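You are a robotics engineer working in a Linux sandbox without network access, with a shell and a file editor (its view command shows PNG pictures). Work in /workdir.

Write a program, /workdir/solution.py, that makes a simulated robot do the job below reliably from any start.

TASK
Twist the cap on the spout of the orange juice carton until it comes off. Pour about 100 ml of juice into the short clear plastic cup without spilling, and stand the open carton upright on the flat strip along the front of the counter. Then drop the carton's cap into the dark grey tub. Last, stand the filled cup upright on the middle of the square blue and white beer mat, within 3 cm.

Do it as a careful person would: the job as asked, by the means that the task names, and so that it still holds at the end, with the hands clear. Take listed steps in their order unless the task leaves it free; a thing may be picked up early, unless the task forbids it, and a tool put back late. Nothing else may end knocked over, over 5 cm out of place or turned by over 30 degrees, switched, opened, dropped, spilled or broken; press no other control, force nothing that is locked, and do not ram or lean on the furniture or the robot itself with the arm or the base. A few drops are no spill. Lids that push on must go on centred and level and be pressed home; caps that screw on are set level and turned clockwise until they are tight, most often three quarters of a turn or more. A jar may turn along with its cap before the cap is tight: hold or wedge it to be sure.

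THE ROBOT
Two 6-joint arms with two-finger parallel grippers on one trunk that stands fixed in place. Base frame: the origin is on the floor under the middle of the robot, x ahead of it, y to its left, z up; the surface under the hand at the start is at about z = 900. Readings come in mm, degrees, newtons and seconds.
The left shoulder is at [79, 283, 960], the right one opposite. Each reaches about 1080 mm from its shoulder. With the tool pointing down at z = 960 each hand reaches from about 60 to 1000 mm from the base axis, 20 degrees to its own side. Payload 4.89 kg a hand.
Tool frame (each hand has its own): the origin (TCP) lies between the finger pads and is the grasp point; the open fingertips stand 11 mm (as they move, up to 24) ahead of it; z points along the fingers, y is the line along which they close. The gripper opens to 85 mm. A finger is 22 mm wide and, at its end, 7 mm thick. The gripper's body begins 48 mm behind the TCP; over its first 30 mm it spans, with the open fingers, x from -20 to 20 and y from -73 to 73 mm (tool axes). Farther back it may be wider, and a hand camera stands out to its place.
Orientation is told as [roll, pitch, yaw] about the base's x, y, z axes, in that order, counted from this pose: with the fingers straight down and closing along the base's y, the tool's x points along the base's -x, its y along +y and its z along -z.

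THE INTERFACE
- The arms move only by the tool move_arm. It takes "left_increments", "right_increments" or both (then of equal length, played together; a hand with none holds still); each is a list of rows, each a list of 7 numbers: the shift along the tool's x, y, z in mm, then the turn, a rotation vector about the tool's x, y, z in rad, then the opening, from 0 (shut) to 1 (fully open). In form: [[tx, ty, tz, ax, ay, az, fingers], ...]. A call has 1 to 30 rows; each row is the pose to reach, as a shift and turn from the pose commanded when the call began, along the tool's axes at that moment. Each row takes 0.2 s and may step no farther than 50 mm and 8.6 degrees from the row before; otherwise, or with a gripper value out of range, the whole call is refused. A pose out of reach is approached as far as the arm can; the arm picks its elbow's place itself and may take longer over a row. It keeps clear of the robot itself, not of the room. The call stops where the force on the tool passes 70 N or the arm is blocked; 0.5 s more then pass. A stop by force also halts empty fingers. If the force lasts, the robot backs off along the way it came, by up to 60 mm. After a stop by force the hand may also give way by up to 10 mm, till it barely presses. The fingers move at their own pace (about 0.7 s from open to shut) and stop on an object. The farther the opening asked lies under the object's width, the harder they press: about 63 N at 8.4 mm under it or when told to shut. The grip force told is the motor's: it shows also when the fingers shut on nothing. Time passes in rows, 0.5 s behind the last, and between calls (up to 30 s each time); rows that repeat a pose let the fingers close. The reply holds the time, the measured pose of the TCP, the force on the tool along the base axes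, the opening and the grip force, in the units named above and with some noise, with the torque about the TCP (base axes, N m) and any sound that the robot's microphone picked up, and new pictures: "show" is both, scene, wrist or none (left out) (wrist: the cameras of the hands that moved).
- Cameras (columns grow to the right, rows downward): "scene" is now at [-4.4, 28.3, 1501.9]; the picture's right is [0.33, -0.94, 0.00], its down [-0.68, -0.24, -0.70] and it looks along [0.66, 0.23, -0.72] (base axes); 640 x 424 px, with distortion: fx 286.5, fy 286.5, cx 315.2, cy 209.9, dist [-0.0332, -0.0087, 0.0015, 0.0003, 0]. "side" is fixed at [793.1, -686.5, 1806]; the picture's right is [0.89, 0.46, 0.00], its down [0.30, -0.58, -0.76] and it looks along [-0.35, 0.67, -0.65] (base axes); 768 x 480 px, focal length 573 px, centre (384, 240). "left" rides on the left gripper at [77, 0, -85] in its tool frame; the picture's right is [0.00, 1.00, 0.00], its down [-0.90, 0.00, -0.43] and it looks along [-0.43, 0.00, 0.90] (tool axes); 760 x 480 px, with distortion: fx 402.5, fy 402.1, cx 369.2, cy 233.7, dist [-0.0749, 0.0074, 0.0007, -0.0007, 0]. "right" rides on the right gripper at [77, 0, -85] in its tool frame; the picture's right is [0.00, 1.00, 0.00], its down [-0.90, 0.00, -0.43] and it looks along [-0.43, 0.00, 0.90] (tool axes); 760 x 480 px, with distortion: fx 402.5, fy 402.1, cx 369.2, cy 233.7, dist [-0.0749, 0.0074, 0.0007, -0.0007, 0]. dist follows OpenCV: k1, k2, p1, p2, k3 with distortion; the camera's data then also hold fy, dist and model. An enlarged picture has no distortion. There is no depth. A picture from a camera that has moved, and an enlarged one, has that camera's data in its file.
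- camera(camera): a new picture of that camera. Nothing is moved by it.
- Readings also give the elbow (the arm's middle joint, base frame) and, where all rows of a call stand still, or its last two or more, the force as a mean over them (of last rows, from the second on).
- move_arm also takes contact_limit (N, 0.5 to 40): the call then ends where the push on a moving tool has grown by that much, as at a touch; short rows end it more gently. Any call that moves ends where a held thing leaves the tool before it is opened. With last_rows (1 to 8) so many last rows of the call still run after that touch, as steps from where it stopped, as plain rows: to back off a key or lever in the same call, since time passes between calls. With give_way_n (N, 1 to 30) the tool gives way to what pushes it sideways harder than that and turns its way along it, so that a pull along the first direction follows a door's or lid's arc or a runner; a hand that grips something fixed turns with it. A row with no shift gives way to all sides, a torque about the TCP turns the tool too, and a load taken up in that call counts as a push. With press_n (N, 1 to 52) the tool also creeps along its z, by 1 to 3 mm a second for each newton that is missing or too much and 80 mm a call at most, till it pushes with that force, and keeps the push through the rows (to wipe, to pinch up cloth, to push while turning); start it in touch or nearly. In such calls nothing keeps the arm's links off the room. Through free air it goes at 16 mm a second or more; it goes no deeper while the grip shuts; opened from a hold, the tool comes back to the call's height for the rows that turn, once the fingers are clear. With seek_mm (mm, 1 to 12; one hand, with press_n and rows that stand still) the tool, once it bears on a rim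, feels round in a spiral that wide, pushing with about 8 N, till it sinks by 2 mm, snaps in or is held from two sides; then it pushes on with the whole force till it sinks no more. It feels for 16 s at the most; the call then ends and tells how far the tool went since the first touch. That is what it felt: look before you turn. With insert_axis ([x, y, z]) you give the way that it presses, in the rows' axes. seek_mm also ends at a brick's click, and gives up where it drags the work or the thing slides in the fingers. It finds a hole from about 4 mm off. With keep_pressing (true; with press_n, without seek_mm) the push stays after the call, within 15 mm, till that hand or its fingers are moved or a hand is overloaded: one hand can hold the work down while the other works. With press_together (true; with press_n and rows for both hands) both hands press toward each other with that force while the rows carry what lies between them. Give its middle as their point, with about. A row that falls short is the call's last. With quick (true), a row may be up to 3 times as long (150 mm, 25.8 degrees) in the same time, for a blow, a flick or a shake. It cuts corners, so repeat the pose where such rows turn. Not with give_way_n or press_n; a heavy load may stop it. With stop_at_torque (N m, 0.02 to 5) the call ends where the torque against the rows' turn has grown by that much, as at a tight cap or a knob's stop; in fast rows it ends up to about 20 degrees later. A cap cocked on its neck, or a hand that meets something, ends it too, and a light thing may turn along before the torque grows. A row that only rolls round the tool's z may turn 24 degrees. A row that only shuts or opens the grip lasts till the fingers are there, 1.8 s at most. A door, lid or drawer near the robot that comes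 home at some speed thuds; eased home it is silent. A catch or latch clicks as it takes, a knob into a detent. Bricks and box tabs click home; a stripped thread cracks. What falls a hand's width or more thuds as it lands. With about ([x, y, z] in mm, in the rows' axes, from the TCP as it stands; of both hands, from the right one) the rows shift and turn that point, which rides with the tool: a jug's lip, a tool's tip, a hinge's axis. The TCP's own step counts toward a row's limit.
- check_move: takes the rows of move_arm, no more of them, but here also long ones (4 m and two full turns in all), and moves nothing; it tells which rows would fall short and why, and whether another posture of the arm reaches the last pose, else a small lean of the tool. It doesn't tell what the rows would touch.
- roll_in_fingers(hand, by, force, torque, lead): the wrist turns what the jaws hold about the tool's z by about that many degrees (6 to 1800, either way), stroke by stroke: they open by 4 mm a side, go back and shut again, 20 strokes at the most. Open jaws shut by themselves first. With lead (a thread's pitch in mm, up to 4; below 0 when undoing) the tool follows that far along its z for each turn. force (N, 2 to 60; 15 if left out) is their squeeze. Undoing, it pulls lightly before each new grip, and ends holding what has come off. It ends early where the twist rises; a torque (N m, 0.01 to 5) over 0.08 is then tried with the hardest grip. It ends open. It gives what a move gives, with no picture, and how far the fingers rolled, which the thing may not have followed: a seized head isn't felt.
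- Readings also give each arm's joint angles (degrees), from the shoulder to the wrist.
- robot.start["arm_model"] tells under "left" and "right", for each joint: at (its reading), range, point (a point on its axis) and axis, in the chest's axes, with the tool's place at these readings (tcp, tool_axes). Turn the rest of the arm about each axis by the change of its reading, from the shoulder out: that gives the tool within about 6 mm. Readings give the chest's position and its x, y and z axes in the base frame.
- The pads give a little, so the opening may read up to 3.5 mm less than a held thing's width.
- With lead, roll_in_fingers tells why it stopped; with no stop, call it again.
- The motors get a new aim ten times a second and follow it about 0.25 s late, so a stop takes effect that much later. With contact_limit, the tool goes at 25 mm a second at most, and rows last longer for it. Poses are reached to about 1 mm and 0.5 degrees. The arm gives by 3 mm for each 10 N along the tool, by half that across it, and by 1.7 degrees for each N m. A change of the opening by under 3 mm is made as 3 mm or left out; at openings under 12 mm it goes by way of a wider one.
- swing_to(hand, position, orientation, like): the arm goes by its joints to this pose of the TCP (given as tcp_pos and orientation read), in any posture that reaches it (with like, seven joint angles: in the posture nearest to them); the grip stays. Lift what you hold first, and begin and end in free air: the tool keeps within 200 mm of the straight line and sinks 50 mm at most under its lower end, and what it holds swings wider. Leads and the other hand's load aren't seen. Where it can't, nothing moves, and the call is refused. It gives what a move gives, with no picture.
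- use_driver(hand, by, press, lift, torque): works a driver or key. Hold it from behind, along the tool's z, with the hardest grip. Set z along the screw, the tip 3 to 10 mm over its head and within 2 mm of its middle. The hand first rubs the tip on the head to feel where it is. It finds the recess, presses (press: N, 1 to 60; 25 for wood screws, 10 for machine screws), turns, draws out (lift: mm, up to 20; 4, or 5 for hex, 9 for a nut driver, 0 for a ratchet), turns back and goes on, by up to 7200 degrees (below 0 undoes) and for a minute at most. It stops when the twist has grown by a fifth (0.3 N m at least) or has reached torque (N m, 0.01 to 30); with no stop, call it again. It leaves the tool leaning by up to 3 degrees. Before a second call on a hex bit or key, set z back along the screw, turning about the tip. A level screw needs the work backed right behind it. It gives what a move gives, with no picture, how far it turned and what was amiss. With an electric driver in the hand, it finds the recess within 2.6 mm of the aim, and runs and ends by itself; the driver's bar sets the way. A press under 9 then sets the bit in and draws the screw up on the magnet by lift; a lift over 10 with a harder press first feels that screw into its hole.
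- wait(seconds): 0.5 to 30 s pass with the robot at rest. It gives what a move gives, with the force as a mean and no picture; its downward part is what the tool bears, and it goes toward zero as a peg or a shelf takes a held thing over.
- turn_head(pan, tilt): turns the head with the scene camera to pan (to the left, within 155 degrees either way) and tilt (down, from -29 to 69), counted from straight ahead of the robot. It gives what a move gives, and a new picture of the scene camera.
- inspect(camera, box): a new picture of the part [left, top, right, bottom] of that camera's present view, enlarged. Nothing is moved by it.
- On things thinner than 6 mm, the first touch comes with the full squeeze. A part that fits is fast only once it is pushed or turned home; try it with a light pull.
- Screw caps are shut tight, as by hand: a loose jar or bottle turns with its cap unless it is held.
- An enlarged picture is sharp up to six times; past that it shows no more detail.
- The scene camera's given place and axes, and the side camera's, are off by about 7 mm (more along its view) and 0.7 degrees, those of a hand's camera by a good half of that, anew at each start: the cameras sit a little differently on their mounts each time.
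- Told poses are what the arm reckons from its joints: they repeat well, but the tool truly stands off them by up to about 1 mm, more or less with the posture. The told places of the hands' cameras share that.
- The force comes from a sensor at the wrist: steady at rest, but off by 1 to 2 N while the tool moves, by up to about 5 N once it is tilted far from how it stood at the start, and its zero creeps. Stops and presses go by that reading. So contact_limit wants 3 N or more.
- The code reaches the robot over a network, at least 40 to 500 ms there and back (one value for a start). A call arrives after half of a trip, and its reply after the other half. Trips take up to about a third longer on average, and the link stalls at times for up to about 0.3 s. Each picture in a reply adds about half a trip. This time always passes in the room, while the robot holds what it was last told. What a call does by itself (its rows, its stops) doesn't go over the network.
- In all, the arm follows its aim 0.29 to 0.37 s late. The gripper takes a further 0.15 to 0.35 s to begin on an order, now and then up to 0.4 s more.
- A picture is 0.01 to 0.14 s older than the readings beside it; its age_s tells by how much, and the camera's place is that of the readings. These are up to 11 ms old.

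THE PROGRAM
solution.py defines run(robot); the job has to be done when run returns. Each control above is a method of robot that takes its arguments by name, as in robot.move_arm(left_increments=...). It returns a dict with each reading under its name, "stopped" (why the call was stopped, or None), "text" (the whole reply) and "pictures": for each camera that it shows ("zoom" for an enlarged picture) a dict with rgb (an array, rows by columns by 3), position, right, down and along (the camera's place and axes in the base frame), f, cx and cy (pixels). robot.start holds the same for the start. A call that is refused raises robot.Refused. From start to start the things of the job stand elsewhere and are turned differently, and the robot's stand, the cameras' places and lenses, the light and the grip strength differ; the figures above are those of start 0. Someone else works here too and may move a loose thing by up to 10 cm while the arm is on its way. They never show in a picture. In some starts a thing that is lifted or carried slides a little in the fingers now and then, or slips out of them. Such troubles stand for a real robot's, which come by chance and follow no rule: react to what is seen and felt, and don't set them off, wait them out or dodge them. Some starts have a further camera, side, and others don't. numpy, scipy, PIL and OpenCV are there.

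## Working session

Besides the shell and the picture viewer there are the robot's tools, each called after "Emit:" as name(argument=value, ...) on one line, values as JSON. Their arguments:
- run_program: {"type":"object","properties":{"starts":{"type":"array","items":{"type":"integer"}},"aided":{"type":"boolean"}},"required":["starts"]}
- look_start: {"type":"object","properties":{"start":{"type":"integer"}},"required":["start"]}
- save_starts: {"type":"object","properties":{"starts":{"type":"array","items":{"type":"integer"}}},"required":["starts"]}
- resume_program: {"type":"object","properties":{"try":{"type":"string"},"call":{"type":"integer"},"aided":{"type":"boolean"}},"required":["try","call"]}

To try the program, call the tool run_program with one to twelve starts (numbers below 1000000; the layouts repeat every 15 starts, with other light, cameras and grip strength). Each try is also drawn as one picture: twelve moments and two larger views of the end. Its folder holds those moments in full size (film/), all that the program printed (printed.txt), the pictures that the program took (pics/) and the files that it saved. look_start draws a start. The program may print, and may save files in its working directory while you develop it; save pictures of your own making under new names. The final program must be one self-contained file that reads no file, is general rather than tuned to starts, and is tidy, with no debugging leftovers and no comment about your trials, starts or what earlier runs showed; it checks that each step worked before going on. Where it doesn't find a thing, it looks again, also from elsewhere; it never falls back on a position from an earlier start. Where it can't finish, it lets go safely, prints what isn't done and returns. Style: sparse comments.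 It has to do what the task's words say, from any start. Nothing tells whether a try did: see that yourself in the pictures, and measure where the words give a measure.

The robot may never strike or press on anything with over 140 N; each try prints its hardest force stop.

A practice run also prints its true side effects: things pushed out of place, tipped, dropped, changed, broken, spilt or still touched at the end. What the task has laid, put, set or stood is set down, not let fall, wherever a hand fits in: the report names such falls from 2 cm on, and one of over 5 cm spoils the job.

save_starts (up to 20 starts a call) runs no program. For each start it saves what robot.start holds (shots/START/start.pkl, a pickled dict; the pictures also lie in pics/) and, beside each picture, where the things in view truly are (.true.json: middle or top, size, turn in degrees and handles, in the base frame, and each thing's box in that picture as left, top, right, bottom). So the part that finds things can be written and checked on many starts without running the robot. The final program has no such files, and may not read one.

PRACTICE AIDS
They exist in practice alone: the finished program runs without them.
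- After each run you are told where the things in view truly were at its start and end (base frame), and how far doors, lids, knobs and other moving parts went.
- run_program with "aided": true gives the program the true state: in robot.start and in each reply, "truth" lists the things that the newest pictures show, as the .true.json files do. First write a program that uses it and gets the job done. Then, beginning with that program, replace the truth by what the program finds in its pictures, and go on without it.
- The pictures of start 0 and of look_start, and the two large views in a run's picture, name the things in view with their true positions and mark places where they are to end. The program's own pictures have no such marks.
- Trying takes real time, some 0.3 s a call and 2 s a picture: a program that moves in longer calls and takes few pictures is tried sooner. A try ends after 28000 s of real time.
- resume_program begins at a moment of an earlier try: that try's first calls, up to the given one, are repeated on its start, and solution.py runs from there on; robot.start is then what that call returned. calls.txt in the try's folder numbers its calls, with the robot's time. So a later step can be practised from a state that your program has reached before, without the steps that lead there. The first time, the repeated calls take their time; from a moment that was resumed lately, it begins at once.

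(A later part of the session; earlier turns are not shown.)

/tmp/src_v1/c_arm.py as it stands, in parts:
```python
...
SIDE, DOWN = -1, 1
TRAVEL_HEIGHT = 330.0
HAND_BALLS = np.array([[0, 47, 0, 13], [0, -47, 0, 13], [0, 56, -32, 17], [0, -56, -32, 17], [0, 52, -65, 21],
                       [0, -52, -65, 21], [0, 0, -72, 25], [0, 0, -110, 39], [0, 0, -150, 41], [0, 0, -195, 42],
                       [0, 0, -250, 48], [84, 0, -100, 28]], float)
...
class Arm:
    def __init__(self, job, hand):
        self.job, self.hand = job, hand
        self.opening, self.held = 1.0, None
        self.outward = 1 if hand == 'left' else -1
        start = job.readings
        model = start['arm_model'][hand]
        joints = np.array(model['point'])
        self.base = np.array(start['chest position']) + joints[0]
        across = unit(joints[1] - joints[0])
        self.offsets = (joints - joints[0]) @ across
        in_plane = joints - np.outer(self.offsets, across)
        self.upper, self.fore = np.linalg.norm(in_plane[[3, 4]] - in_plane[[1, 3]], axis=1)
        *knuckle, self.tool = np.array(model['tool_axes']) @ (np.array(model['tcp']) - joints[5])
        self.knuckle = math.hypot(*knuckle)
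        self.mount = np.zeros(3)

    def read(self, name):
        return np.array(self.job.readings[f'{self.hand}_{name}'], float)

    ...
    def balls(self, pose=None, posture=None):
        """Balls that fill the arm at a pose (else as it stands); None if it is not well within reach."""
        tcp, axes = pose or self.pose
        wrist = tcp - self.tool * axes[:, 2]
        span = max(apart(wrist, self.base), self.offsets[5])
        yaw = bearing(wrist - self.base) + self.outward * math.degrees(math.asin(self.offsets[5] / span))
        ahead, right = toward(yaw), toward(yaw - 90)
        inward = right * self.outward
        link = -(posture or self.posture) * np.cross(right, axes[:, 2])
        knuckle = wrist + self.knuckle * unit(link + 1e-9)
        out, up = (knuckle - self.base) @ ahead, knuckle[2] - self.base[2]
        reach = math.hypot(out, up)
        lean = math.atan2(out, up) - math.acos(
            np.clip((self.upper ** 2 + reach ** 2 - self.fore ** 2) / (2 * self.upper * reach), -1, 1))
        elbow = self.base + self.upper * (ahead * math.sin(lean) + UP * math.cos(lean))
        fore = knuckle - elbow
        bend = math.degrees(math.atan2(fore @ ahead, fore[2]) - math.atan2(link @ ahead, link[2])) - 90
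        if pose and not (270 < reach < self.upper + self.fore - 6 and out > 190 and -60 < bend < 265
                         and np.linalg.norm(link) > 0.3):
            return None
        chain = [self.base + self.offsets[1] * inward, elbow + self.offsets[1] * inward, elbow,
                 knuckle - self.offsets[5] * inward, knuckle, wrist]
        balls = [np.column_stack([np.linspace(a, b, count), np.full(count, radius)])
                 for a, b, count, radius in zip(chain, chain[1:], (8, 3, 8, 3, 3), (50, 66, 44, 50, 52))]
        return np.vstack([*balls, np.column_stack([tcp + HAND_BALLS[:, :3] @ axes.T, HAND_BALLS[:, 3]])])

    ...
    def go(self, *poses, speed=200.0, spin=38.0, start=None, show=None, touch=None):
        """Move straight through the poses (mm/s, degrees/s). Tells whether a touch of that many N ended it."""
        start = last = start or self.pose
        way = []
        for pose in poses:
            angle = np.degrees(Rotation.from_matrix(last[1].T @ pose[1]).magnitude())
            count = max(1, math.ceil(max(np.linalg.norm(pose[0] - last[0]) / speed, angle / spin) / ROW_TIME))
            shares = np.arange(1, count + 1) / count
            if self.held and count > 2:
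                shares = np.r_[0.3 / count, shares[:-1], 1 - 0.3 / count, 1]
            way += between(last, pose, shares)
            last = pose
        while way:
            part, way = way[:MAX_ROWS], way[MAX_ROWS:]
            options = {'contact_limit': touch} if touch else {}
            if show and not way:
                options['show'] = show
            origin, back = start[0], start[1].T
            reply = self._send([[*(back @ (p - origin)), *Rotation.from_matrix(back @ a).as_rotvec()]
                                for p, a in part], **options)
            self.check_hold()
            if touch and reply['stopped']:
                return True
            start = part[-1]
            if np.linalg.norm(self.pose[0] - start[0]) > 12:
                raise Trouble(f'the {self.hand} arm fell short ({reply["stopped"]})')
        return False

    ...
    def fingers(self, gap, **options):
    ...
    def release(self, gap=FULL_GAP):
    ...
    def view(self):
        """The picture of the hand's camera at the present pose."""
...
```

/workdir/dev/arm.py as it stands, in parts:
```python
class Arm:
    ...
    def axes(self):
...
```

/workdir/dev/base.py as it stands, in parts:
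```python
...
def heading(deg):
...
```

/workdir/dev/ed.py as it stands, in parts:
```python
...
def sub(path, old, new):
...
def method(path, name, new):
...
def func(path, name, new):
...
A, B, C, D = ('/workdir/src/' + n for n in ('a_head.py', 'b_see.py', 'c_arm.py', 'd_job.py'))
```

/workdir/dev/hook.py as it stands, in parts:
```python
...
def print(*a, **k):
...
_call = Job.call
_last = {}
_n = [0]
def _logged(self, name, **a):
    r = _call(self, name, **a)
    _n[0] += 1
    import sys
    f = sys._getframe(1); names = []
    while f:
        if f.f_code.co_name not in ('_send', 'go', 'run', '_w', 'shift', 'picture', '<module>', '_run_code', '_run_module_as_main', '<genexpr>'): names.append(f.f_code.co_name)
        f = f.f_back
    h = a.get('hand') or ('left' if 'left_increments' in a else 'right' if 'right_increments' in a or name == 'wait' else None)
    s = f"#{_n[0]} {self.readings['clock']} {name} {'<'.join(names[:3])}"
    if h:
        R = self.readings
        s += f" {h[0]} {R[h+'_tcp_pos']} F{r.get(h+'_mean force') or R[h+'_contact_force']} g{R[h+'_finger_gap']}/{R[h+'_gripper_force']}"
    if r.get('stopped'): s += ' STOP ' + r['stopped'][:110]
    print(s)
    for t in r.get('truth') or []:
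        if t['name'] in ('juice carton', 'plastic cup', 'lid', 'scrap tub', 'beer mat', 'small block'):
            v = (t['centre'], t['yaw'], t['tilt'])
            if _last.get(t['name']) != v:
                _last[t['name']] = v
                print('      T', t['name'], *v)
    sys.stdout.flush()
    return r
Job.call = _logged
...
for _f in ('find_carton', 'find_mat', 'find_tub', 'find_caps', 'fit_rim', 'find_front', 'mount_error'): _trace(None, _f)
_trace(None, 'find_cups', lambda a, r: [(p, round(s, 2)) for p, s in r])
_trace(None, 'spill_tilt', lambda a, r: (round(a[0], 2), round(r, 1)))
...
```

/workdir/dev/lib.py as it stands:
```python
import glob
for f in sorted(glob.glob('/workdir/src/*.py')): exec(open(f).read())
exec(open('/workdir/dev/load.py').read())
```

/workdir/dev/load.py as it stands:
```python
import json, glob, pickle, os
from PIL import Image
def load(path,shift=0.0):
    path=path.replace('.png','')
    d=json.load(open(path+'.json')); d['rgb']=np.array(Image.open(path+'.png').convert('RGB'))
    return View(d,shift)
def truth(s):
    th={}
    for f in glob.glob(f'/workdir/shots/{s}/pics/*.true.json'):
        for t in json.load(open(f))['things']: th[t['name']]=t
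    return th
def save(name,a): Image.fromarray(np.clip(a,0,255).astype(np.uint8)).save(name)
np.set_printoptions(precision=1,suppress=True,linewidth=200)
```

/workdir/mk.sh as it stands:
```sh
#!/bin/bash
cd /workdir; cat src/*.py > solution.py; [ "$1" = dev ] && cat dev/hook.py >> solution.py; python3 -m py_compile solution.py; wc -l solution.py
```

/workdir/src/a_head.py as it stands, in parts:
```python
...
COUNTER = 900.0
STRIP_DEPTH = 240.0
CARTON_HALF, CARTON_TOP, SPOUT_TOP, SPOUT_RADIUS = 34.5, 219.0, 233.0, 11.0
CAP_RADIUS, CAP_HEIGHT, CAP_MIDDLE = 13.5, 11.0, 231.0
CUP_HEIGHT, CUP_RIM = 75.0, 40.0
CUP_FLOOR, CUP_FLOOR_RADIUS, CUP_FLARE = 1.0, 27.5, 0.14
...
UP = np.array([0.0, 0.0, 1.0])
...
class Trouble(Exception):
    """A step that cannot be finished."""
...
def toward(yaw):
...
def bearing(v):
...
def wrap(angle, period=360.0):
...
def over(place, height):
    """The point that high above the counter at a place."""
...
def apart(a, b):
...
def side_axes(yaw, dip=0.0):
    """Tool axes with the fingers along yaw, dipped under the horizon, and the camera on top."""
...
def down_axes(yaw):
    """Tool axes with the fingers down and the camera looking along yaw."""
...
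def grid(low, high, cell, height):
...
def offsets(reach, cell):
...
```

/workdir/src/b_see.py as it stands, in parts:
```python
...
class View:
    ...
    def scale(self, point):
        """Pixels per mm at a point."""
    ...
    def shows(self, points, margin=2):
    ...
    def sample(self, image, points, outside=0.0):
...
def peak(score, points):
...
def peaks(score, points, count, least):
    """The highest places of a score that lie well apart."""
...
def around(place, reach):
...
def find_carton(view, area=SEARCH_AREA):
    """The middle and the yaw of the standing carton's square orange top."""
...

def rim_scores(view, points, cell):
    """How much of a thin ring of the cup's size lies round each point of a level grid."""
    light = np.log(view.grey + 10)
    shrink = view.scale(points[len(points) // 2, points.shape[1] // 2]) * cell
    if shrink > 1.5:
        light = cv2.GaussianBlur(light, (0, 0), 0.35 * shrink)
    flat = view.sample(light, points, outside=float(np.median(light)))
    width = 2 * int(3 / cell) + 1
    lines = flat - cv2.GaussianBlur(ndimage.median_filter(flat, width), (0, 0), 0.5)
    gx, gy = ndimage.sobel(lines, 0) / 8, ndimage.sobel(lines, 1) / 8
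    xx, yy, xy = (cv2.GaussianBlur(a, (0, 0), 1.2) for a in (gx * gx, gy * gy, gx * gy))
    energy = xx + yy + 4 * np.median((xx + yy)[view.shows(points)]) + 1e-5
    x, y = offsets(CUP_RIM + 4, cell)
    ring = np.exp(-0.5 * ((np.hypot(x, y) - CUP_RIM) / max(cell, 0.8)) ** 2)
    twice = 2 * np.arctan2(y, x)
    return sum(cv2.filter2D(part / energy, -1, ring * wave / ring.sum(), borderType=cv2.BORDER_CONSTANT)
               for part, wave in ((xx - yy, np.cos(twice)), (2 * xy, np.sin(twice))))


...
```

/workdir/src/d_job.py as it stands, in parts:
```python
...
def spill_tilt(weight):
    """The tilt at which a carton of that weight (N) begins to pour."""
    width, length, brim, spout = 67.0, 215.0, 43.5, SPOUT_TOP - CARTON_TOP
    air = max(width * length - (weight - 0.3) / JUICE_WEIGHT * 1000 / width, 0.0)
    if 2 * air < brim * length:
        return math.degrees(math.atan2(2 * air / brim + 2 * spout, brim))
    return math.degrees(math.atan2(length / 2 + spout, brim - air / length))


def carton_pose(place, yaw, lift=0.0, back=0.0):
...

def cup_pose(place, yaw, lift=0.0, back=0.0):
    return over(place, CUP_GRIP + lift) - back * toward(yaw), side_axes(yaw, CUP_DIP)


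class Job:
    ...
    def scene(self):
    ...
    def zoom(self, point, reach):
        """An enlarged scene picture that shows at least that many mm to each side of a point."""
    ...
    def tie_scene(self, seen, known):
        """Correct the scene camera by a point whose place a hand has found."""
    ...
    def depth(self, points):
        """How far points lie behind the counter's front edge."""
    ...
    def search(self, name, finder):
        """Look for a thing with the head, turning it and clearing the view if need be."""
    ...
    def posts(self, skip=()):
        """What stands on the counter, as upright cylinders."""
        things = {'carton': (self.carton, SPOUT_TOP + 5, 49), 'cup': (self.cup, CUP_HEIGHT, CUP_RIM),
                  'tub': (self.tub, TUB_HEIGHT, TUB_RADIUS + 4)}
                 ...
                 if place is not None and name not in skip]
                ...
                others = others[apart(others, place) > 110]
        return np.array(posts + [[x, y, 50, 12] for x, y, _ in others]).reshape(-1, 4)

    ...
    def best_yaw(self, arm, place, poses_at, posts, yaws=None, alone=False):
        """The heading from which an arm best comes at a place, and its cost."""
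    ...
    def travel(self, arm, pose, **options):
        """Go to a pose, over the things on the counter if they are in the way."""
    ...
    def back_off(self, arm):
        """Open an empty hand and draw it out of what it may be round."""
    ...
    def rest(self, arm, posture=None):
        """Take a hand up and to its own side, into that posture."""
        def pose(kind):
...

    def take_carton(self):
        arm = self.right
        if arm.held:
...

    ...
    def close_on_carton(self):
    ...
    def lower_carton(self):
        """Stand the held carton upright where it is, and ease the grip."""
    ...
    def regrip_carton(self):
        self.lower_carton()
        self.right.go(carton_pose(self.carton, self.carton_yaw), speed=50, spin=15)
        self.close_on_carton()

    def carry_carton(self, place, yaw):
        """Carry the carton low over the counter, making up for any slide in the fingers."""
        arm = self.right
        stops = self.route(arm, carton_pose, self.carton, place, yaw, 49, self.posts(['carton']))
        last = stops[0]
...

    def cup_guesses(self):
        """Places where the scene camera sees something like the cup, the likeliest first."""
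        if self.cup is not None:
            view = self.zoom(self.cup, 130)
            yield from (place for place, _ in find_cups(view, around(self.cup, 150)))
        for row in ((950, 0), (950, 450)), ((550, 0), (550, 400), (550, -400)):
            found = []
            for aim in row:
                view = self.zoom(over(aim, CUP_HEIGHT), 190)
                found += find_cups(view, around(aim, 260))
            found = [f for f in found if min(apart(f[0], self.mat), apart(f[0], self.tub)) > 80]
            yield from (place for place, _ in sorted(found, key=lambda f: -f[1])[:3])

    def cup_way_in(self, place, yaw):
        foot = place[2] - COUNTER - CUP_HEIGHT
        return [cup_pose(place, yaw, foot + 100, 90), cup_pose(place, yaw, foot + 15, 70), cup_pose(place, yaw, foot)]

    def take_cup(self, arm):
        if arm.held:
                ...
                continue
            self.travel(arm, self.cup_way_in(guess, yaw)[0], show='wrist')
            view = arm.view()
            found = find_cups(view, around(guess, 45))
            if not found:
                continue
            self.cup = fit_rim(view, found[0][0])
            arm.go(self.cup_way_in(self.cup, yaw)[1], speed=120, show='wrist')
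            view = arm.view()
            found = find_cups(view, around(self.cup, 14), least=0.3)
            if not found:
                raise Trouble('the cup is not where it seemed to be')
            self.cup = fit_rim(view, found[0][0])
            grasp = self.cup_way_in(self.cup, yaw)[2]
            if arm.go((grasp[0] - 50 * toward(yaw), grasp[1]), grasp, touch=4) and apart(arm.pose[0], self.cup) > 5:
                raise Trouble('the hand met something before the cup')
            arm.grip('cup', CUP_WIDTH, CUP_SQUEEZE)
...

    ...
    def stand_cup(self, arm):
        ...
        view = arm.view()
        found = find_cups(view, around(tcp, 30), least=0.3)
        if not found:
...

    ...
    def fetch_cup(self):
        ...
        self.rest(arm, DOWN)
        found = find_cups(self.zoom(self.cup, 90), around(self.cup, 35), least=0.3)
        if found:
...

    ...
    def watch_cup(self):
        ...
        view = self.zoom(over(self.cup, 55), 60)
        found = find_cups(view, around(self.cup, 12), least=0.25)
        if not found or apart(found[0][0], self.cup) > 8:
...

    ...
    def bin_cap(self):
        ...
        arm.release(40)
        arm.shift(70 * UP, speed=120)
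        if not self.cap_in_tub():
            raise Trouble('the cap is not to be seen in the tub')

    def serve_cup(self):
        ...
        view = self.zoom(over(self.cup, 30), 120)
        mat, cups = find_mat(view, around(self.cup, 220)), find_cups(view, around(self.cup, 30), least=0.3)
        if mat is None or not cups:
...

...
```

View /tmp/m1.png

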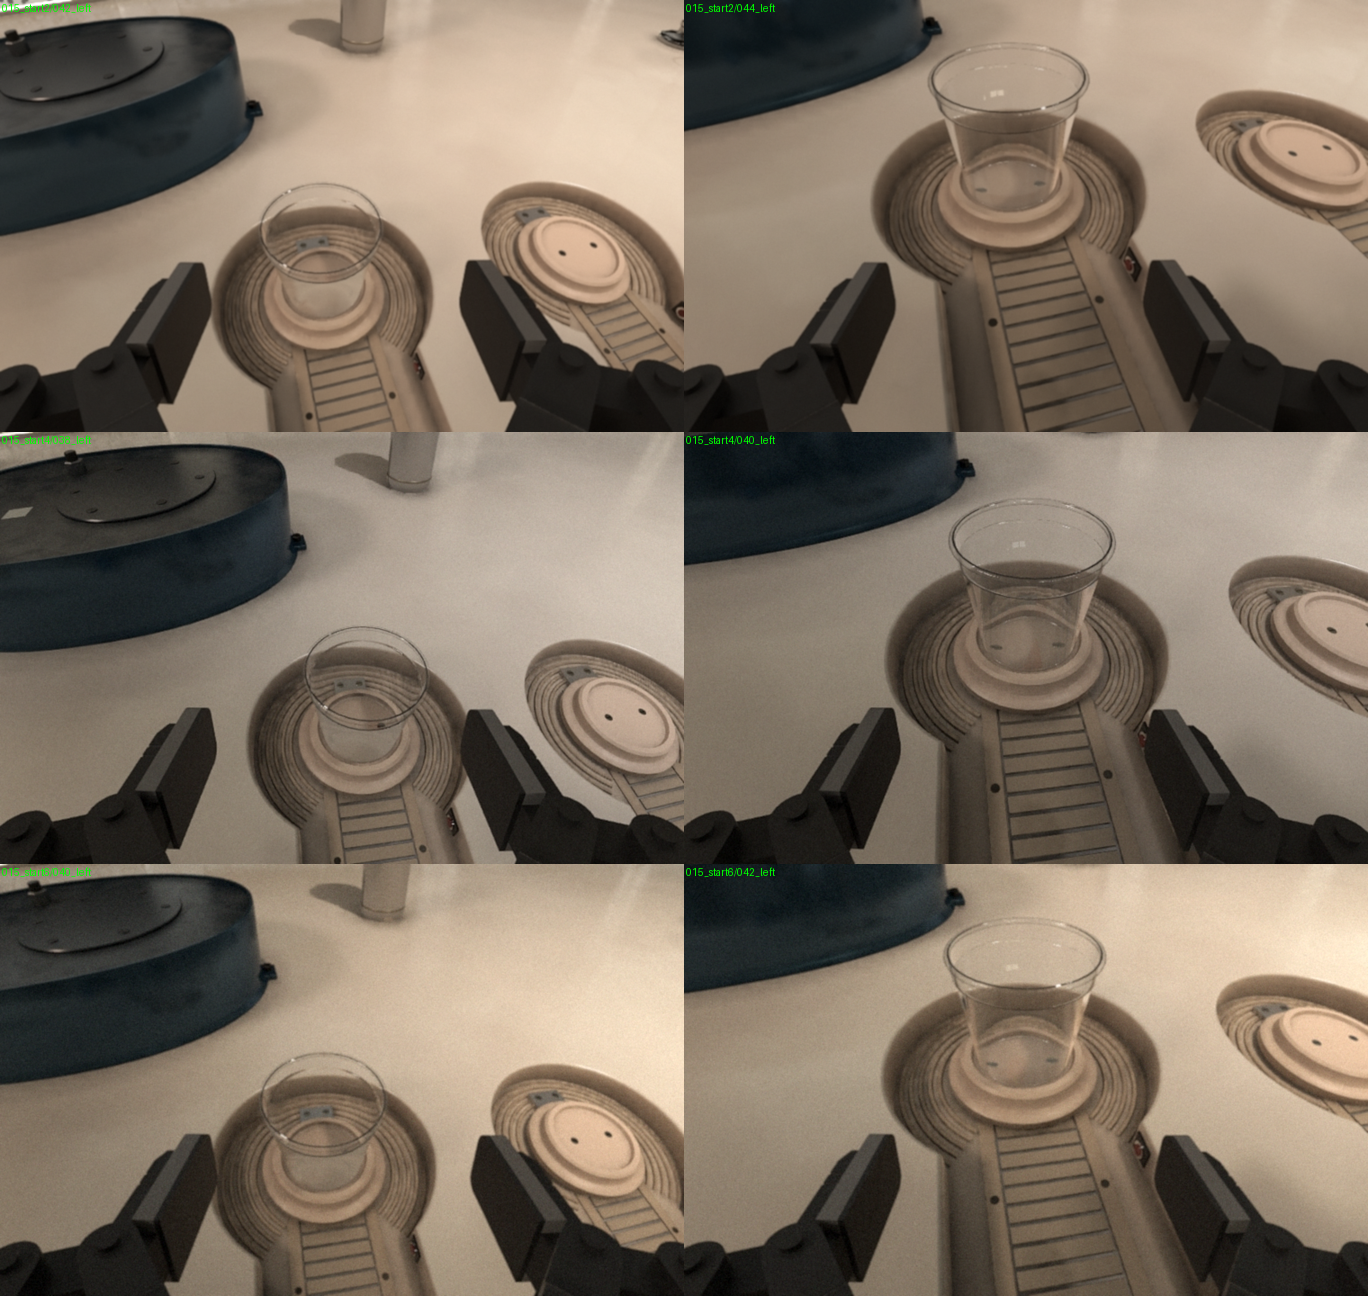

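```bash
cd /workdir && python3 - <<'E'
exec(open('dev/ed.py').read())
sub('dev/hook.py', "    sys.stdout.flush()\n", """    for cam in r.get('pictures') or {}:
        arm = getattr(self, cam, None) if cam in ('left', 'right') else None
        _meta.append(dict(n=_n[0], cam=cam, names=names[:5], truth=dict(_last), pose=arm and arm.pose, tilt=self.tilt,
                          shift=arm.pose[1] @ arm.mount if arm else self.scene_shift, cup=self.cup))
        import pickle; pickle.dump(_meta, open('meta.pkl', 'wb'))
""")
sub('dev/hook.py', "_last = {}\n", "_last = {}\n_meta = []\n")
open('dev/load.py','a').write('''
def shots_of(run):
    meta = pickle.load(open(run + '/meta.pkl', 'rb')); files = {}
    for m in meta:
        fs = files.setdefault(m['cam'], [f for f in sorted(glob.glob(f"{run}/pics/*_{m['cam']}.png")) if '/000_' not in f])
        m['file'] = fs.pop(0) if fs else None
    return [m for m in meta if m['file']]
''')
func(B, 'rim_scores', '''
def rim_scores(view, points):
    """How much of a lone thin ring of the cup's size lies round each point of a level 1 mm grid."""
    seen = view.shows(points)
    if not seen.any():
        return np.zeros(seen.shape)
    light = np.log(view.grey + 10)
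    shrink = view.scale(points[seen].mean(0))
    if shrink > 1.5:
        light = cv2.GaussianBlur(light, (0, 0), 0.35 * shrink)
    flat = view.sample(light, points, outside=float(np.median(light[::4, ::4])))
    lines = flat - cv2.GaussianBlur(ndimage.median_filter(flat, 7), (0, 0), 0.5)
    gx, gy = ndimage.sobel(lines, 0) / 8, ndimage.sobel(lines, 1) / 8
    xx, yy, xy = (cv2.GaussianBlur(a, (0, 0), 1.2) for a in (gx * gx, gy * gy, gx * gy))
    energy = xx + yy + 4 * np.median((xx + yy)[seen]) + 1e-5
    x, y = offsets(CUP_RIM + 11, 1)
    twice = 2 * np.arctan2(y, x)

    def along(radius):
        ring = np.exp(-0.5 * (np.hypot(x, y) - radius) ** 2)
        return sum(cv2.filter2D(part / energy, -1, ring * wave / ring.sum(), borderType=cv2.BORDER_CONSTANT)
                   for part, wave in ((xx - yy, np.cos(twice)), (2 * xy, np.sin(twice))))

    return along(CUP_RIM) - 0.6 * np.maximum(along(CUP_RIM + 8), 0)
''')
func(B, 'find_cups', '''
def find_cups(view, place, reach, least=0.35):
    """Places near a given one that may be the middle of the cup's rim, with their scores, the best first."""
    points = grid(*around(place, reach + CUP_RIM + 10), 1.0, CUP_HEIGHT)
    near = np.abs(points - over(place, CUP_HEIGHT)).max(-1) < reach
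    return list(peaks(rim_scores(view, points) * near, points, 3, least))
''')
func(B, 'fit_rim', '''
def fit_rim(views, place, reach):
    """The middle of the cup's rim, with its height, where close views agree on it."""
    found = []
    for height in CUP_HEIGHT + np.arange(-12, 7, 1.5):
        points = grid(*around(place, reach + CUP_RIM + 10), 1.0, height)
        scores = np.array([rim_scores(view, points) for view in views])
        found.append(peak((scores.mean(0) + scores.min(0)) / 2, points))
    places, scores = zip(*found)
    if max(scores) < 0.28:
        return None
    best = places[np.argmax(scores)]
    return np.average(places, 0, np.maximum(np.array(scores) - 0.85 * max(scores), 0) * (apart(places, best) < 12))
''')
E
cat > /tmp/t.py <<'E'
exec(open('/workdir/dev/lib.py').read())
import re
for s,run in [(1,'010_start1')]+[(k,f'015_start{k}') for k in (0,2,3,4,5,6)]:
    txt=open(f'runs/{run}/printed.txt').read()
    ml,mr=[np.array(list(map(float,m.split()))) for m in re.findall(r'mount_error \[(.*?)\]',txt)]
    T=truth(s)
    def lv(f,m):
        v=load(f); C=np.array([[0,1,0],[-.9,0,-.43],[-.43,0,.9]]); return load(f, v.axes.T@C@m)
    R=sorted(glob.glob(f'runs/{run}/pics/*_right.png'))[1]
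    v=lv(R,mr); c=np.array(T['juice carton']['centre']); d=toward(bearing(c-v.eye))
    out=[]
    for CARTON_TOP in (219,221,223,225):
        f=find_carton(v,around(c,100)); out.append(np.array([(f[0]-c)@d,(f[0]-c)@np.cross(UP,d)]))
    print(s,'carton',*out)
    L=sorted(glob.glob(f'runs/{run}/pics/*_left.png'))[1:3]
    if not L: continue
    c=np.array(T['plastic cup']['centre']); vs=[lv(f,ml) for f in L]
    print('   cup',c,fit_rim(vs,c,50),[[(p[:2]-c[:2],round(q,2)) for p,q in find_cups(v,c,70,0.2)] for v in vs])
    Z=sorted(glob.glob(f'runs/{run}/pics/*_zoom.png'))[:2]
    print('   zoom',[[(p[:2]-c[:2],round(q,2)) for p,q in find_cups(load(f),a,260,0.2)] for f,a in zip(Z,((950,0),(950,450)))])
E
python3 /tmp/t.py | sed 's/array//g'
```

```text
1 carton [3.8 1.2] [1.9 0.8] [0.2 1.4] [-1.8  1.2]
   cup [994. 248. 933.] [989.3 248.1 971.7] [[(([-6.,  1.]), 0.74), (([-56.,   2.]), 0.37)], [(([-9.,  1.]), 0.79), (([-67.,  10.]), 0.39)]]
   zoom [[(([-172., -421.]), 0.38), (([-135., -215.]), 0.37), (([-255., -231.]), 0.36)], [(([12., 19.]), 0.54), (([-234.,  -12.]), 0.26), (([-291.,  -11.]), 0.26)]]
0 carton [1.6 1.8] [0.5 1.7] [-2.   1.7] [-3.1  1.6]
   cup [944. 248. 933.] [941.6 248.  972.6] [[(([-3.,  0.]), 0.72), (([-57.,  -7.]), 0.36)], [(([-5.,  0.]), 0.8), (([-64.,  14.]), 0.39)]]
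   zoom [[(([ 1., -9.]), 0.68), (([-136., -240.]), 0.42), (([-179., -436.]), 0.42)], [(([ 1., -9.]), 0.68), (([-131.,  -37.]), 0.28), (([-245.,  -33.]), 0.27)]]
2 carton [5.  0.4] [3.5 0.4] [1.9 0.8] [0.7 0.6]
   cup [944. 198. 933.] [939.1 200.6 972.5] [[(([-6.,  3.]), 0.67), (([-63.,  -2.]), 0.39)], [(([-10.,   4.]), 0.68)]]
   zoom [[(([-25., -10.]), 0.67), (([-199., -423.]), 0.42), (([-158., -232.]), 0.38)], [(([-26.,  -7.]), 0.53), (([257., 222.]), 0.22)]]
3 carton [4.2 2.5] [2.5 2. ] [0.4 2.9] [-1.6  2.3]
   cup [994. 298. 933.] [988.1 298.4 970.8] [[(([-8.,  1.]), 0.69), (([-58.,   3.]), 0.34)], [(([-11.,   1.]), 0.75), (([-69.,  12.]), 0.29)]]
   zoom [[(([-162., -232.]), 0.34), (([-279., -234.]), 0.32), (([-154.,  -39.]), 0.23)], [(([-18.,   7.]), 0.34), (([-152.,  -51.]), 0.21)]]
4 carton [4.2 0.6] [2.6 0.5] [0.6 0.8] [-1.1  0.6]
   cup [994. 248. 933.] [991.6 247.9 971.4] [[(([-4.,  1.]), 0.68), (([-59.,   2.]), 0.33)], [(([-8.,  1.]), 0.69)]]
   zoom [[(([-190., -415.]), 0.47), (([-149., -217.]), 0.45), (([-147.,  -11.]), 0.35)], [(([-6., 23.]), 0.56), (([-147.,  -11.]), 0.3), (([-235.,  -11.]), 0.29)]]
5 carton [ 3.4 -0.9] [ 1.7 -0.4] [-0.7 -0.6] [-2.2 -0.7]
6 carton [ 3.2 -3.3] [ 1.3 -3.8] [-1.1 -2.6] [-3.6 -3.1]
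   cup [994. 248. 933.] [991.6 250.4 968.7] [[(([-6.,  3.]), 0.58), (([-63.,  -2.]), 0.35)], [(([-15.,   5.]), 0.56)]]
   zoom [[(([-21., -24.]), 0.64), (([-202., -446.]), 0.34), (([-256.,  -46.]), 0.32)], [(([-22., -24.]), 0.61), (([-301.,  -44.]), 0.26), (([-249.,  -46.]), 0.25)]]
```

View /workdir/shots/1/pics/000_side.png

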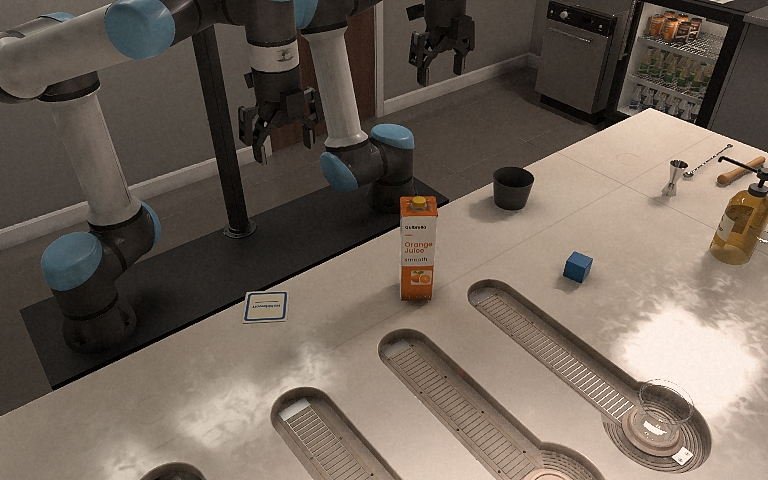

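```bash
cd /workdir && python3 - <<'E'
exec(open('dev/ed.py').read())
sub(A, "34.5, 219.0, 233.0, 11.0", "34.5, 222.5, 233.0, 11.0")
sub(A, "75.0, 40.0", "75.0, 40.5")
sub(D, "43.5, SPOUT_TOP - CARTON_TOP", "43.5, 14.0")
sub(C, "TRAVEL_HEIGHT = 330.0\n", "TRAVEL_HEIGHT = 330.0\nMAST = [0.0, 0.0, 700.0, 45.0]\n")
sub(C, "        self.mount = np.zeros(3)\n", "        self.mount = np.zeros(3)\n        self.missed = []\n")
sub(C, """                raise Trouble(f'the {self.hand} arm fell short""", """                self.missed.append(start)
                raise Trouble(f'the {self.hand} arm fell short""")
sub(C, """                         and np.linalg.norm(link) > 0.3):
            return None
""", """                         and np.linalg.norm(link) > 0.3):
            return None
        if pose and any(np.linalg.norm(p - tcp) < 25 and np.abs(a - axes).max() < 0.12 for p, a in self.missed):
            return None
""")
sub(D, "return np.array(posts + [[x, y, 50, 12] for x, y, _ in others]).reshape(-1, 4)", "return np.array([MAST, *posts, *([x, y, 50, 12] for x, y, _ in others)])")
method(D, 'take_carton', '''
    def carton_from(self, arm, pose):
        """Look at the carton closely from a pose, and tie the scene camera to what is seen."""
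        self.travel(arm, pose, show='both')
        near, far = (find_carton(view, around(self.carton, 120)) for view in (arm.view(), self.scene()))
        if near is None or apart(near[0], self.carton) > 35 or abs(wrap(near[1] - self.carton_yaw, 90)) > 12:
            raise Trouble('the carton does not stand where it was')
        self.carton, self.carton_yaw = near
        if far:
            self.tie_scene(far[0], near[0])

    def turn_carton(self, yaw):
        """Turn the carton by its top, so that a side faces that heading."""
        arm = self.right
        self.rest(arm, DOWN)
        direct = bearing(self.carton - arm.base)
        self.carton_from(arm, (over(self.carton, CARTON_TOP + 70),
                               down_axes(direct + wrap(self.carton_yaw - direct, 90))))
        first = bearing(-arm.pose[1][:, 0])
        first += wrap(self.carton_yaw - first, 90)
        hold, axes, turned = over(self.carton, CARTON_TOP - 18), down_axes(first), down_axes(first + wrap(yaw - first, 90))
        arm.go((hold + 45 * UP, axes), speed=80)
        if arm.go((hold, axes), touch=4) and arm.pose[0][2] > hold[2] + 5:
            raise Trouble("the fingers met the carton's top")
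        arm.fingers(2 * CARTON_HALF - 5)
        arm.go((hold, turned), spin=20)
        arm.release()
        self.rest(arm, SIDE)

    def take_carton(self):
        def way_in(yaw):
            return [carton_look(self.carton, yaw), carton_pose(self.carton, yaw, back=80), carton_pose(self.carton, yaw)]

        arm = self.right
        if arm.held:
            return
        self.back_off(arm)
        if arm.posture != SIDE:
            self.rest(arm, SIDE)
        for _ in range(2):
            self.carton, self.carton_yaw = self.search('standing carton', find_carton)
            posts = self.posts(['carton'])
            yaw, cost = self.best_yaw(arm, self.carton, way_in, posts, self.carton_yaw + np.arange(4) * 90.0)
            if cost < 1000:
                break
            self.turn_carton(self.best_yaw(arm, self.carton, way_in, posts)[0])
        seen = self.carton - self.scene_shift
        self.carton_from(arm, way_in(yaw)[0])
        yaw += wrap(self.carton_yaw - yaw, 90)
        arm.go(way_in(yaw)[1], speed=150, show='scene')
        again = find_carton(self.scene(), around(self.carton, 200))
        if again:
            if apart(again[0] - self.scene_shift, seen) > 6:
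                raise Trouble('the carton has been moved')
            self.tie_scene(again[0], self.carton)
        if arm.go(way_in(yaw)[2], touch=4) and apart(arm.pose[0], self.carton) > 4:
            arm.go(way_in(yaw)[1], speed=80)
            raise Trouble('the hand met something before the carton')
        self.close_on_carton()
''')
sub(D, "def cup_pose(", '''def carton_look(place, yaw):
    return over(place, CARTON_TOP + 80) - 90 * toward(yaw), side_axes(yaw, 15)


def cup_pose(''')
method(D, 'cup_guesses', '''
    def cup_guesses(self):
        """Places where the scene camera sees something like the cup, the likeliest first."""
        if self.cup is not None:
            yield from (place for place, _ in find_cups(self.zoom(self.cup, 130), self.cup, 150))
        for row in ((950, 0), (950, 450)), ((550, 0), (550, 400), (550, -400)):
            rough, close = [], []
            for aim in row:
                rough += find_cups(self.zoom(over(aim, CUP_HEIGHT), 190), aim, 260, least=0.22)
            for place, _ in rough:
                if all(apart(place, other) > 60 for other in (self.tub, *(c[0] for c in close))):
                    close += find_cups(self.zoom(place, 80), place, 15, least=0.3)
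            yield from (place for place, _ in sorted(close, key=lambda c: -c[1])[:3])
''')
method(D, 'cup_way_in', '''
    def cup_way_in(self, place, yaw):
        foot = place[2] - COUNTER - CUP_HEIGHT
        return [cup_pose(place, yaw, foot + 100, 100), cup_pose(place, yaw, foot + 15, 90), cup_pose(place, yaw, foot)]
''')
sub(D, """            self.travel(arm, self.cup_way_in(guess, yaw)[0], show='wrist')
            view = arm.view()
            found = find_cups(view, around(guess, 45))
            if not found:
                continue
            self.cup = fit_rim(view, found[0][0])
            arm.go(self.cup_way_in(self.cup, yaw)[1], speed=120, show='wrist')
            view = arm.view()
            found = find_cups(view, around(self.cup, 14), least=0.3)
            if not found:
                raise Trouble('the cup is not where it seemed to be')
            self.cup = fit_rim(view, found[0][0])
            grasp = self.cup_way_in(self.cup, yaw)[2]
            if arm.go((grasp[0] - 50 * toward(yaw), grasp[1]), grasp, touch=4) and apart(arm.pose[0], self.cup) > 5:
""", """            self.travel(arm, self.cup_way_in(guess, yaw)[0], show='wrist')
            high = arm.view()
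            found = find_cups(high, guess, 50, least=0.3)
            if not found:
                continue
            arm.go(self.cup_way_in(found[0][0], yaw)[1], speed=120, show='wrist')
            cup = fit_rim([high, arm.view()], found[0][0], 25)
            if cup is None:
                continue
            self.cup = cup
            grasp = self.cup_way_in(cup, yaw)[2]
            if arm.go((grasp[0] - 60 * toward(yaw), grasp[1]), grasp, touch=4) and apart(arm.pose[0], cup) > 5:
""")
sub(D, "found = find_cups(view, around(tcp, 30), least=0.3)", "found = find_cups(view, tcp, 30, least=0.25)")
sub(D, "found = find_cups(self.zoom(self.cup, 90), around(self.cup, 35), least=0.3)", "found = find_cups(self.zoom(self.cup, 90), self.cup, 35, least=0.3)")
sub(D, "find_cups(view, around(self.cup, 12), least=0.25)", "find_cups(view, self.cup, 12, least=0.18)")
sub(D, "find_cups(view, around(self.cup, 30), least=0.3)", "find_cups(view, self.cup, 30, least=0.3)")
sub(D, """        self.lower_carton()
        self.rest(arm)
        self.carton, _ = self.search('standing carton', find_carton)
        if not 55 < self.depth(self.carton) < STRIP_DEPTH - 55:
            raise Trouble('the carton does not stand on the strip')
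""", """        self.lower_carton()
        self.back_off(arm)
        arm.go(carton_look(self.carton, yaw), speed=120)
        self.carton_from(arm, arm.pose)
        if not 55 < self.depth(self.carton) < STRIP_DEPTH - 55:
            raise Trouble('the carton does not stand on the strip')
        self.rest(arm)
""")
sub(D, """    def carton_from(self, arm, pose):
        \"\"\"Look at the carton closely from a pose, and tie the scene camera to what is seen.\"\"\"
        self.travel(arm, pose, show='both')
        near, far = (find_carton(view, around(self.carton, 120)) for view in (arm.view(), self.scene()))
""", """    def sight_carton(self):
        \"\"\"Take the standing carton's exact place from the right hand's camera.\"\"\"
        near = find_carton(self.right.view(), around(self.carton, 120))
""")
sub(D, """        self.carton, self.carton_yaw = near
        if far:
            self.tie_scene(far[0], near[0])
""", """        self.carton, self.carton_yaw = near
""")
sub(D, """        self.carton_from(arm, (over(self.carton, CARTON_TOP + 70),
                               down_axes(direct + wrap(self.carton_yaw - direct, 90))))
        first = bearing(-arm.pose[1][:, 0])
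""", """        first = direct + wrap(self.carton_yaw - direct, 90)
        self.travel(arm, (over(self.carton, CARTON_TOP + 70), down_axes(first)), show='wrist')
        self.sight_carton()
""")
sub(D, "        self.carton_from(arm, way_in(yaw)[0])\n", "        self.travel(arm, way_in(yaw)[0], show='wrist')\n        self.sight_carton()\n")
sub(D, """speed=120)
        self.carton_from(arm, arm.pose)
""", """speed=120, show='wrist')
        self.sight_carton()
""")
E
./mk.sh dev; for s in 0 3; do grep -E "spill_tilt|watch_cup tilt|Poured|Trying" runs/015_start$s/printed.txt | sed 's/ *= watch_cup tilt//; s/(0.0s)//; s/depth//' | tr '\n' ';'; echo; done
```

```text
1522 solution.py
      = spill_tilt (7.99, 75.9) ; 0.00  -25.0 ml 0.0 ; 73.88  -25.0 ml 0.0 ; 75.38  -25.0 ml 0.0 ; 76.88  -25.0 ml 0.0 ; 78.38  -25.0 ml 0.0 ; 79.88  -25.0 ml 0.0 ; 81.38  -25.0 ml 0.0 ; 82.88  -25.0 ml 0.0 ; 84.38  -25.0 ml 0.0 ; 85.88  -0.875 ml 0.0 ; 87.01  15.0 ml 38.4 (0.1s); 87.59  21.75 ml 57.6 ; 88.14  28.0 ml 76.5 ; 82.14  32.5 ml 90.7 ; 82.14  32.5 ml 90.7 ; 83.64  32.5 ml 90.7 ; 84.23  32.5 ml 90.7 ; 84.81  32.5 ml 90.7 ; 85.39  32.5 ml 90.7 ; 85.98  32.5 ml 90.7 ; 86.56  32.25 ml 89.9 ; 87.14  32.75 ml 91.5 ; 87.48  33.75 ml 94.8 ; 87.72  35.0 ml 98.9 ; 81.72  36.75 ml 104.7 ;Poured about 105 ml.;
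      = spill_tilt (9.09, 66.3) ; 0.00  -25.0 ml 0.0 ; 64.27  -25.0 ml 0.0 ; 65.77  -25.0 ml 0.0 ; 67.27  -25.0 ml 0.0 ; 68.77  -25.0 ml 0.0 ; 70.27  -25.0 ml 0.0 ; 71.77  -25.0 ml 0.0 ; 73.27  -25.0 ml 0.0 ; 74.77  -24.375 ml 0.0 ; 76.27  2.875 ml 6.9 ; 76.92  9.5 ml 23.7 ; 77.25  13.25 ml 33.7 ; 77.74  15.625 ml 40.2 ; 78.24  20.625 ml 54.3 ; 78.61  20.125 ml 52.9 ; 79.17  23.5 ml 62.8 ; 79.62  26.5 ml 71.8 ; 79.87  28.5 ml 78.0 ; 80.04  31.625 ml 87.9 ; 74.04  35.0 ml 98.9 ;Poured about 99 ml.;Trying to stand the carton on the strip: the right arm fell short (None).;Trying to stand the carton on the strip: the right arm fell short (None).;Trying to stand the carton on the strip: the right arm fell short (None).;Trying to stand the carton on the strip: the right arm fell short (None).;Trying to stand the carton on the strip: the standing carton is not to be seen.;
```

Emit:
run_program(starts=[2,4,5,6], aided=true)

```text
start 2: the program ran to its end; ended at 270 s after 126 calls; force stops 0; side effects: lane cup tipped; spilled 105 ml or g; juice/cap is still touched; something was spilt; picture: runs/016_start2/film.png
truly, at the start (base frame, mm): juice carton middle [388.0, 111.0, 1016.0], turned 174.0 degrees; plastic cup middle [944.0, 198.0, 933.0], turned -90.0 degrees; counter front strip top [360.0, -350.0, 900.0], turned -90.0 degrees; lid middle [388.0, 111.0, 1131.0], turned 174.0 degrees; scrap tub middle [396.0, 241.0, 938.0], turned 123.0 degrees; beer mat middle [370.0, -105.0, 901.0], turned -177.0 degrees; crown cap middle [387.0, 223.0, 907.0], turned 123.0 degrees; crown cap middle [385.0, 258.0, 907.0], turned 123.0 degrees; crown cap middle [416.0, 242.0, 907.0], turned 123.0 degrees
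truly, at the end (base frame, mm): juice carton middle [396.0, 25.0, 1016.0], turned 143.0 degrees; plastic cup middle [598.0, -44.0, 912.0], turned 179.0 degrees; counter front strip top [360.0, -350.0, 900.0], turned -90.0 degrees; lid middle [629.0, 353.0, 919.0], turned 6.0 degrees; scrap tub middle [396.0, 241.0, 938.0], turned 123.0 degrees; beer mat middle [370.0, -105.0, 901.0], turned -177.0 degrees; small block middle [500.0, 410.0, 922.0], turned -76.0 degrees; crown cap middle [416.0, 242.0, 907.0], turned 123.0 degrees; first cup carrier middle [945.0, 198.0, 886.0], slid to 0.0 (shut 0.0, open 395.0); sugar syrup bottle middle [790.0, 750.0, 992.0], turned -90.0 degrees; first lane key middle [253.0, 212.0, 775.0], slid to -0.0 (shut 0.0, open 5.0)
truly, parts that move: sugar syrup pump slides from 0 (shut) to 13 (open) mm: -0 at the start, -0 to -0 on the way, -0 at the end; second lane key slides from 0 (shut) to 5 (open) mm: -0 at the start, -0 to -0 on the way, -0 at the end; first lane key slides from 0 (shut) to 5 (open) mm: -0 at the start, -0 to -0 on the way, -0 at the end; third lane key slides from 0 (shut) to 5 (open) mm: -0 at the start, -0 to -0 on the way, -0 at the end; first cup carrier slides from 0 (shut) to 395 (open) mm: 0 at the start, 0 to 0 on the way, 0 at the end; second cup carrier slides from 0 (shut) to 368 (open) mm: 0 at the start, 0 to 0 on the way, -0 at the end; third cup carrier slides from 0 (shut) to 318 (open) mm: 0 at the start, 0 to 0 on the way, 0 at the end; fourth cup carrier slides from 0 (shut) to 319 (open) mm: 0 at the start, 0 to 0 on the way, 0 at the end
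[#20] Trying to take hold of the carton: the right arm fell short (None).
[#106] Poured about 101 ml.
[#113] Trying to stand the carton on the strip: the right arm fell short (None).
[#114] Trying to stand the carton on the strip: there is no room for the carton on the strip.
[#114] Trying to stand the carton on the strip: there is no room for the carton on the strip.
[#114] Trying to stand the carton on the strip: there is no room for the carton on the strip.
[#114] Trying to stand the carton on the strip: there is no room for the carton on the strip.
[#115] Trying to free the left hand: the left arm fell short (None).
[#116] Trying to free the left hand: the left arm fell short (None).
[#117] Trying to free the left hand: the left arm fell short (None).
[#118] Trying to free the left hand: the left arm fell short (None).
[#119] Trying to free the left hand: the left arm fell short (None).
[#126] Not done: stand the carton on the strip; drop the cap into the tub; stand the cup on the mat

start 4: the program ran to its end; ended at 318 s after 142 calls; force stops 0; side effects: none; picture: runs/016_start4/film.png
truly, at the start (base frame, mm): juice carton middle [515.0, 163.0, 1016.0], turned 39.0 degrees; plastic cup middle [994.0, 248.0, 933.0], turned -90.0 degrees; counter front strip top [410.0, -300.0, 900.0], turned -90.0 degrees; lid middle [515.0, 163.0, 1131.0], turned 39.0 degrees; scrap tub middle [504.0, 504.0, 938.0], turned -15.0 degrees; beer mat middle [434.0, -129.0, 901.0], turned -80.0 degrees
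truly, at the end (base frame, mm): juice carton middle [405.0, 253.0, 1016.0], turned 63.0 degrees; plastic cup middle [436.0, -135.0, 940.0], turned -145.0 degrees; counter front strip top [410.0, -300.0, 900.0], turned -90.0 degrees; lid middle [501.0, 504.0, 916.0], turned -67.0 degrees; scrap tub middle [504.0, 504.0, 938.0], turned -15.0 degrees; beer mat middle [434.0, -129.0, 901.0], turned -80.0 degrees; crown cap middle [490.0, 490.0, 907.0], turned -15.0 degrees; crown cap middle [524.0, 499.0, 907.0], turned -14.0 degrees; crown cap middle [498.0, 524.0, 907.0], turned -15.0 degrees; small block middle [610.0, 530.0, 922.0], turned -76.0 degrees
truly, parts that move: sugar syrup pump slides from 0 (shut) to 13 (open) mm: -0 at the start, -0 to -0 on the way, -0 at the end; second lane key slides from 0 (shut) to 5 (open) mm: -0 at the start, -0 to -0 on the way, -0 at the end; first lane key slides from 0 (shut) to 5 (open) mm: -0 at the start, -0 to -0 on the way, -0 at the end; third lane key slides from 0 (shut) to 5 (open) mm: -0 at the start, -0 to -0 on the way, -0 at the end; first cup carrier slides from 0 (shut) to 395 (open) mm: 0 at the start, 0 to 0 on the way, 0 at the end; second cup carrier slides from 0 (shut) to 368 (open) mm: 0 at the start, 0 to 0 on the way, 0 at the end; third cup carrier slides from 0 (shut) to 318 (open) mm: 0 at the start, 0 to 0 on the way, 0 at the end; fourth lane key slides from 0 (shut) to 5 (open) mm: -0 at the start, -0 to -0 on the way, -0 at the end
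[#101] Poured about 106 ml.
[#142] The cup stands 7 mm from the middle of the mat.
[#142] Done.

start 5: the program ran to its end; ended at 372 s after 159 calls; force stops 0; side effects: none; picture: runs/016_start5/film.png
truly, at the start (base frame, mm): juice carton middle [463.0, 182.0, 1016.0], turned 97.0 degrees; plastic cup middle [944.0, 248.0, 933.0], turned -90.0 degrees; counter front strip top [360.0, -300.0, 900.0], turned -90.0 degrees; lid middle [463.0, 182.0, 1131.0], turned 97.0 degrees; scrap tub middle [366.0, 571.0, 938.0], turned 116.0 degrees; beer mat middle [400.0, -84.0, 901.0], turned 36.0 degrees
truly, at the end (base frame, mm): juice carton middle [359.0, 281.0, 1016.0], turned 67.0 degrees; plastic cup middle [405.0, -78.0, 940.0], turned -92.0 degrees; counter front strip top [360.0, -300.0, 900.0], turned -90.0 degrees; lid middle [364.0, 570.0, 916.0], turned -47.0 degrees; scrap tub middle [366.0, 571.0, 938.0], turned 116.0 degrees; beer mat middle [400.0, -84.0, 901.0], turned 36.0 degrees; small block middle [596.0, 460.0, 922.0], turned -76.0 degrees; crown cap middle [386.0, 570.0, 907.0], turned 116.0 degrees; crown cap middle [355.0, 554.0, 907.0], turned 116.0 degrees; crown cap middle [357.0, 589.0, 907.0], turned 116.0 degrees
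truly, parts that move: sugar syrup pump slides from 0 (shut) to 13 (open) mm: -0 at the start, -0 to -0 on the way, -0 at the end; first lane key slides from 0 (shut) to 5 (open) mm: -0 at the start, -0 to -0 on the way, -0 at the end; second lane key slides from 0 (shut) to 5 (open) mm: -0 at the start, -0 to -0 on the way, -0 at the end; first cup carrier slides from 0 (shut) to 395 (open) mm: 0 at the start, 0 to 0 on the way, 0 at the end; second cup carrier slides from 0 (shut) to 368 (open) mm: 0 at the start, 0 to 0 on the way, 0 at the end; third cup carrier slides from 0 (shut) to 318 (open) mm: 0 at the start, 0 to 0 on the way, 0 at the end
[#7] Trying to take hold of the carton: the right arm fell short (None).
[#118] Poured about 102 ml.
[#159] The cup stands 7 mm from the middle of the mat.
[#159] Done.

start 6: the program ran to its end; ended at 147 s after 63 calls; force stops 0; side effects: none; picture: runs/016_start6/film.png
truly, at the start (base frame, mm): juice carton middle [464.0, 202.0, 1016.0], turned 64.0 degrees; plastic cup middle [994.0, 248.0, 933.0], turned -90.0 degrees; counter front strip top [410.0, -300.0, 900.0], turned -90.0 degrees; lid middle [464.0, 202.0, 1131.0], turned 64.0 degrees; scrap tub middle [357.0, 428.0, 938.0], turned 88.0 degrees; beer mat middle [383.0, -82.0, 901.0], turned 168.0 degrees; small block middle [495.0, 460.0, 922.0], turned -76.0 degrees; crown cap middle [374.0, 418.0, 907.0], turned 88.0 degrees; crown cap middle [339.0, 418.0, 907.0], turned 88.0 degrees; crown cap middle [358.0, 448.0, 907.0], turned 88.0 degrees
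truly, at the end (base frame, mm): juice carton middle [447.0, -224.0, 1016.0], turned -13.0 degrees; plastic cup middle [538.0, 130.0, 938.0], turned -110.0 degrees; counter front strip top [410.0, -300.0, 900.0], turned -90.0 degrees; lid middle [447.0, -224.0, 1131.0], turned -13.0 degrees; scrap tub middle [357.0, 428.0, 938.0], turned 88.0 degrees; beer mat middle [383.0, -82.0, 901.0], turned 168.0 degrees; small block middle [495.0, 460.0, 922.0], turned -76.0 degrees; crown cap middle [358.0, 448.0, 907.0], turned 88.0 degrees; crown cap middle [339.0, 418.0, 907.0], turned 88.0 degrees
truly, parts that move: sugar syrup pump slides from 0 (shut) to 13 (open) mm: -0 at the start, -0 to -0 on the way, -0 at the end; second lane key slides from 0 (shut) to 5 (open) mm: -0 at the start, -0 to -0 on the way, -0 at the end; first lane key slides from 0 (shut) to 5 (open) mm: -0 at the start, -0 to -0 on the way, -0 at the end; third lane key slides from 0 (shut) to 5 (open) mm: -0 at the start, -0 to -0 on the way, -0 at the end; fourth lane key slides from 0 (shut) to 5 (open) mm: -0 at the start, -0 to -0 on the way, -0 at the end; first cup carrier slides from 0 (shut) to 395 (open) mm: 0 at the start, 0 to 0 on the way, 0 at the end; second cup carrier slides from 0 (shut) to 368 (open) mm: 0 at the start, 0 to 0 on the way, 0 at the end; third cup carrier slides from 0 (shut) to 318 (open) mm: 0 at the start, 0 to 0 on the way, 0 at the end
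[#50] Trying to twist off the cap: the left arm fell short (None).
[#51] Trying to twist off the cap: the left arm fell short (None).
[#52] Trying to twist off the cap: the left arm fell short (None).
[#53] Trying to twist off the cap: the left arm fell short (None).
[#54] Trying to twist off the cap: the left arm fell short (None).
[#55] Trying to free the left hand: the left arm fell short (None).
[#63] Not done: twist off the cap; pour the juice; stand the carton on the strip; drop the cap into the tub; stand the cup on the mat
```

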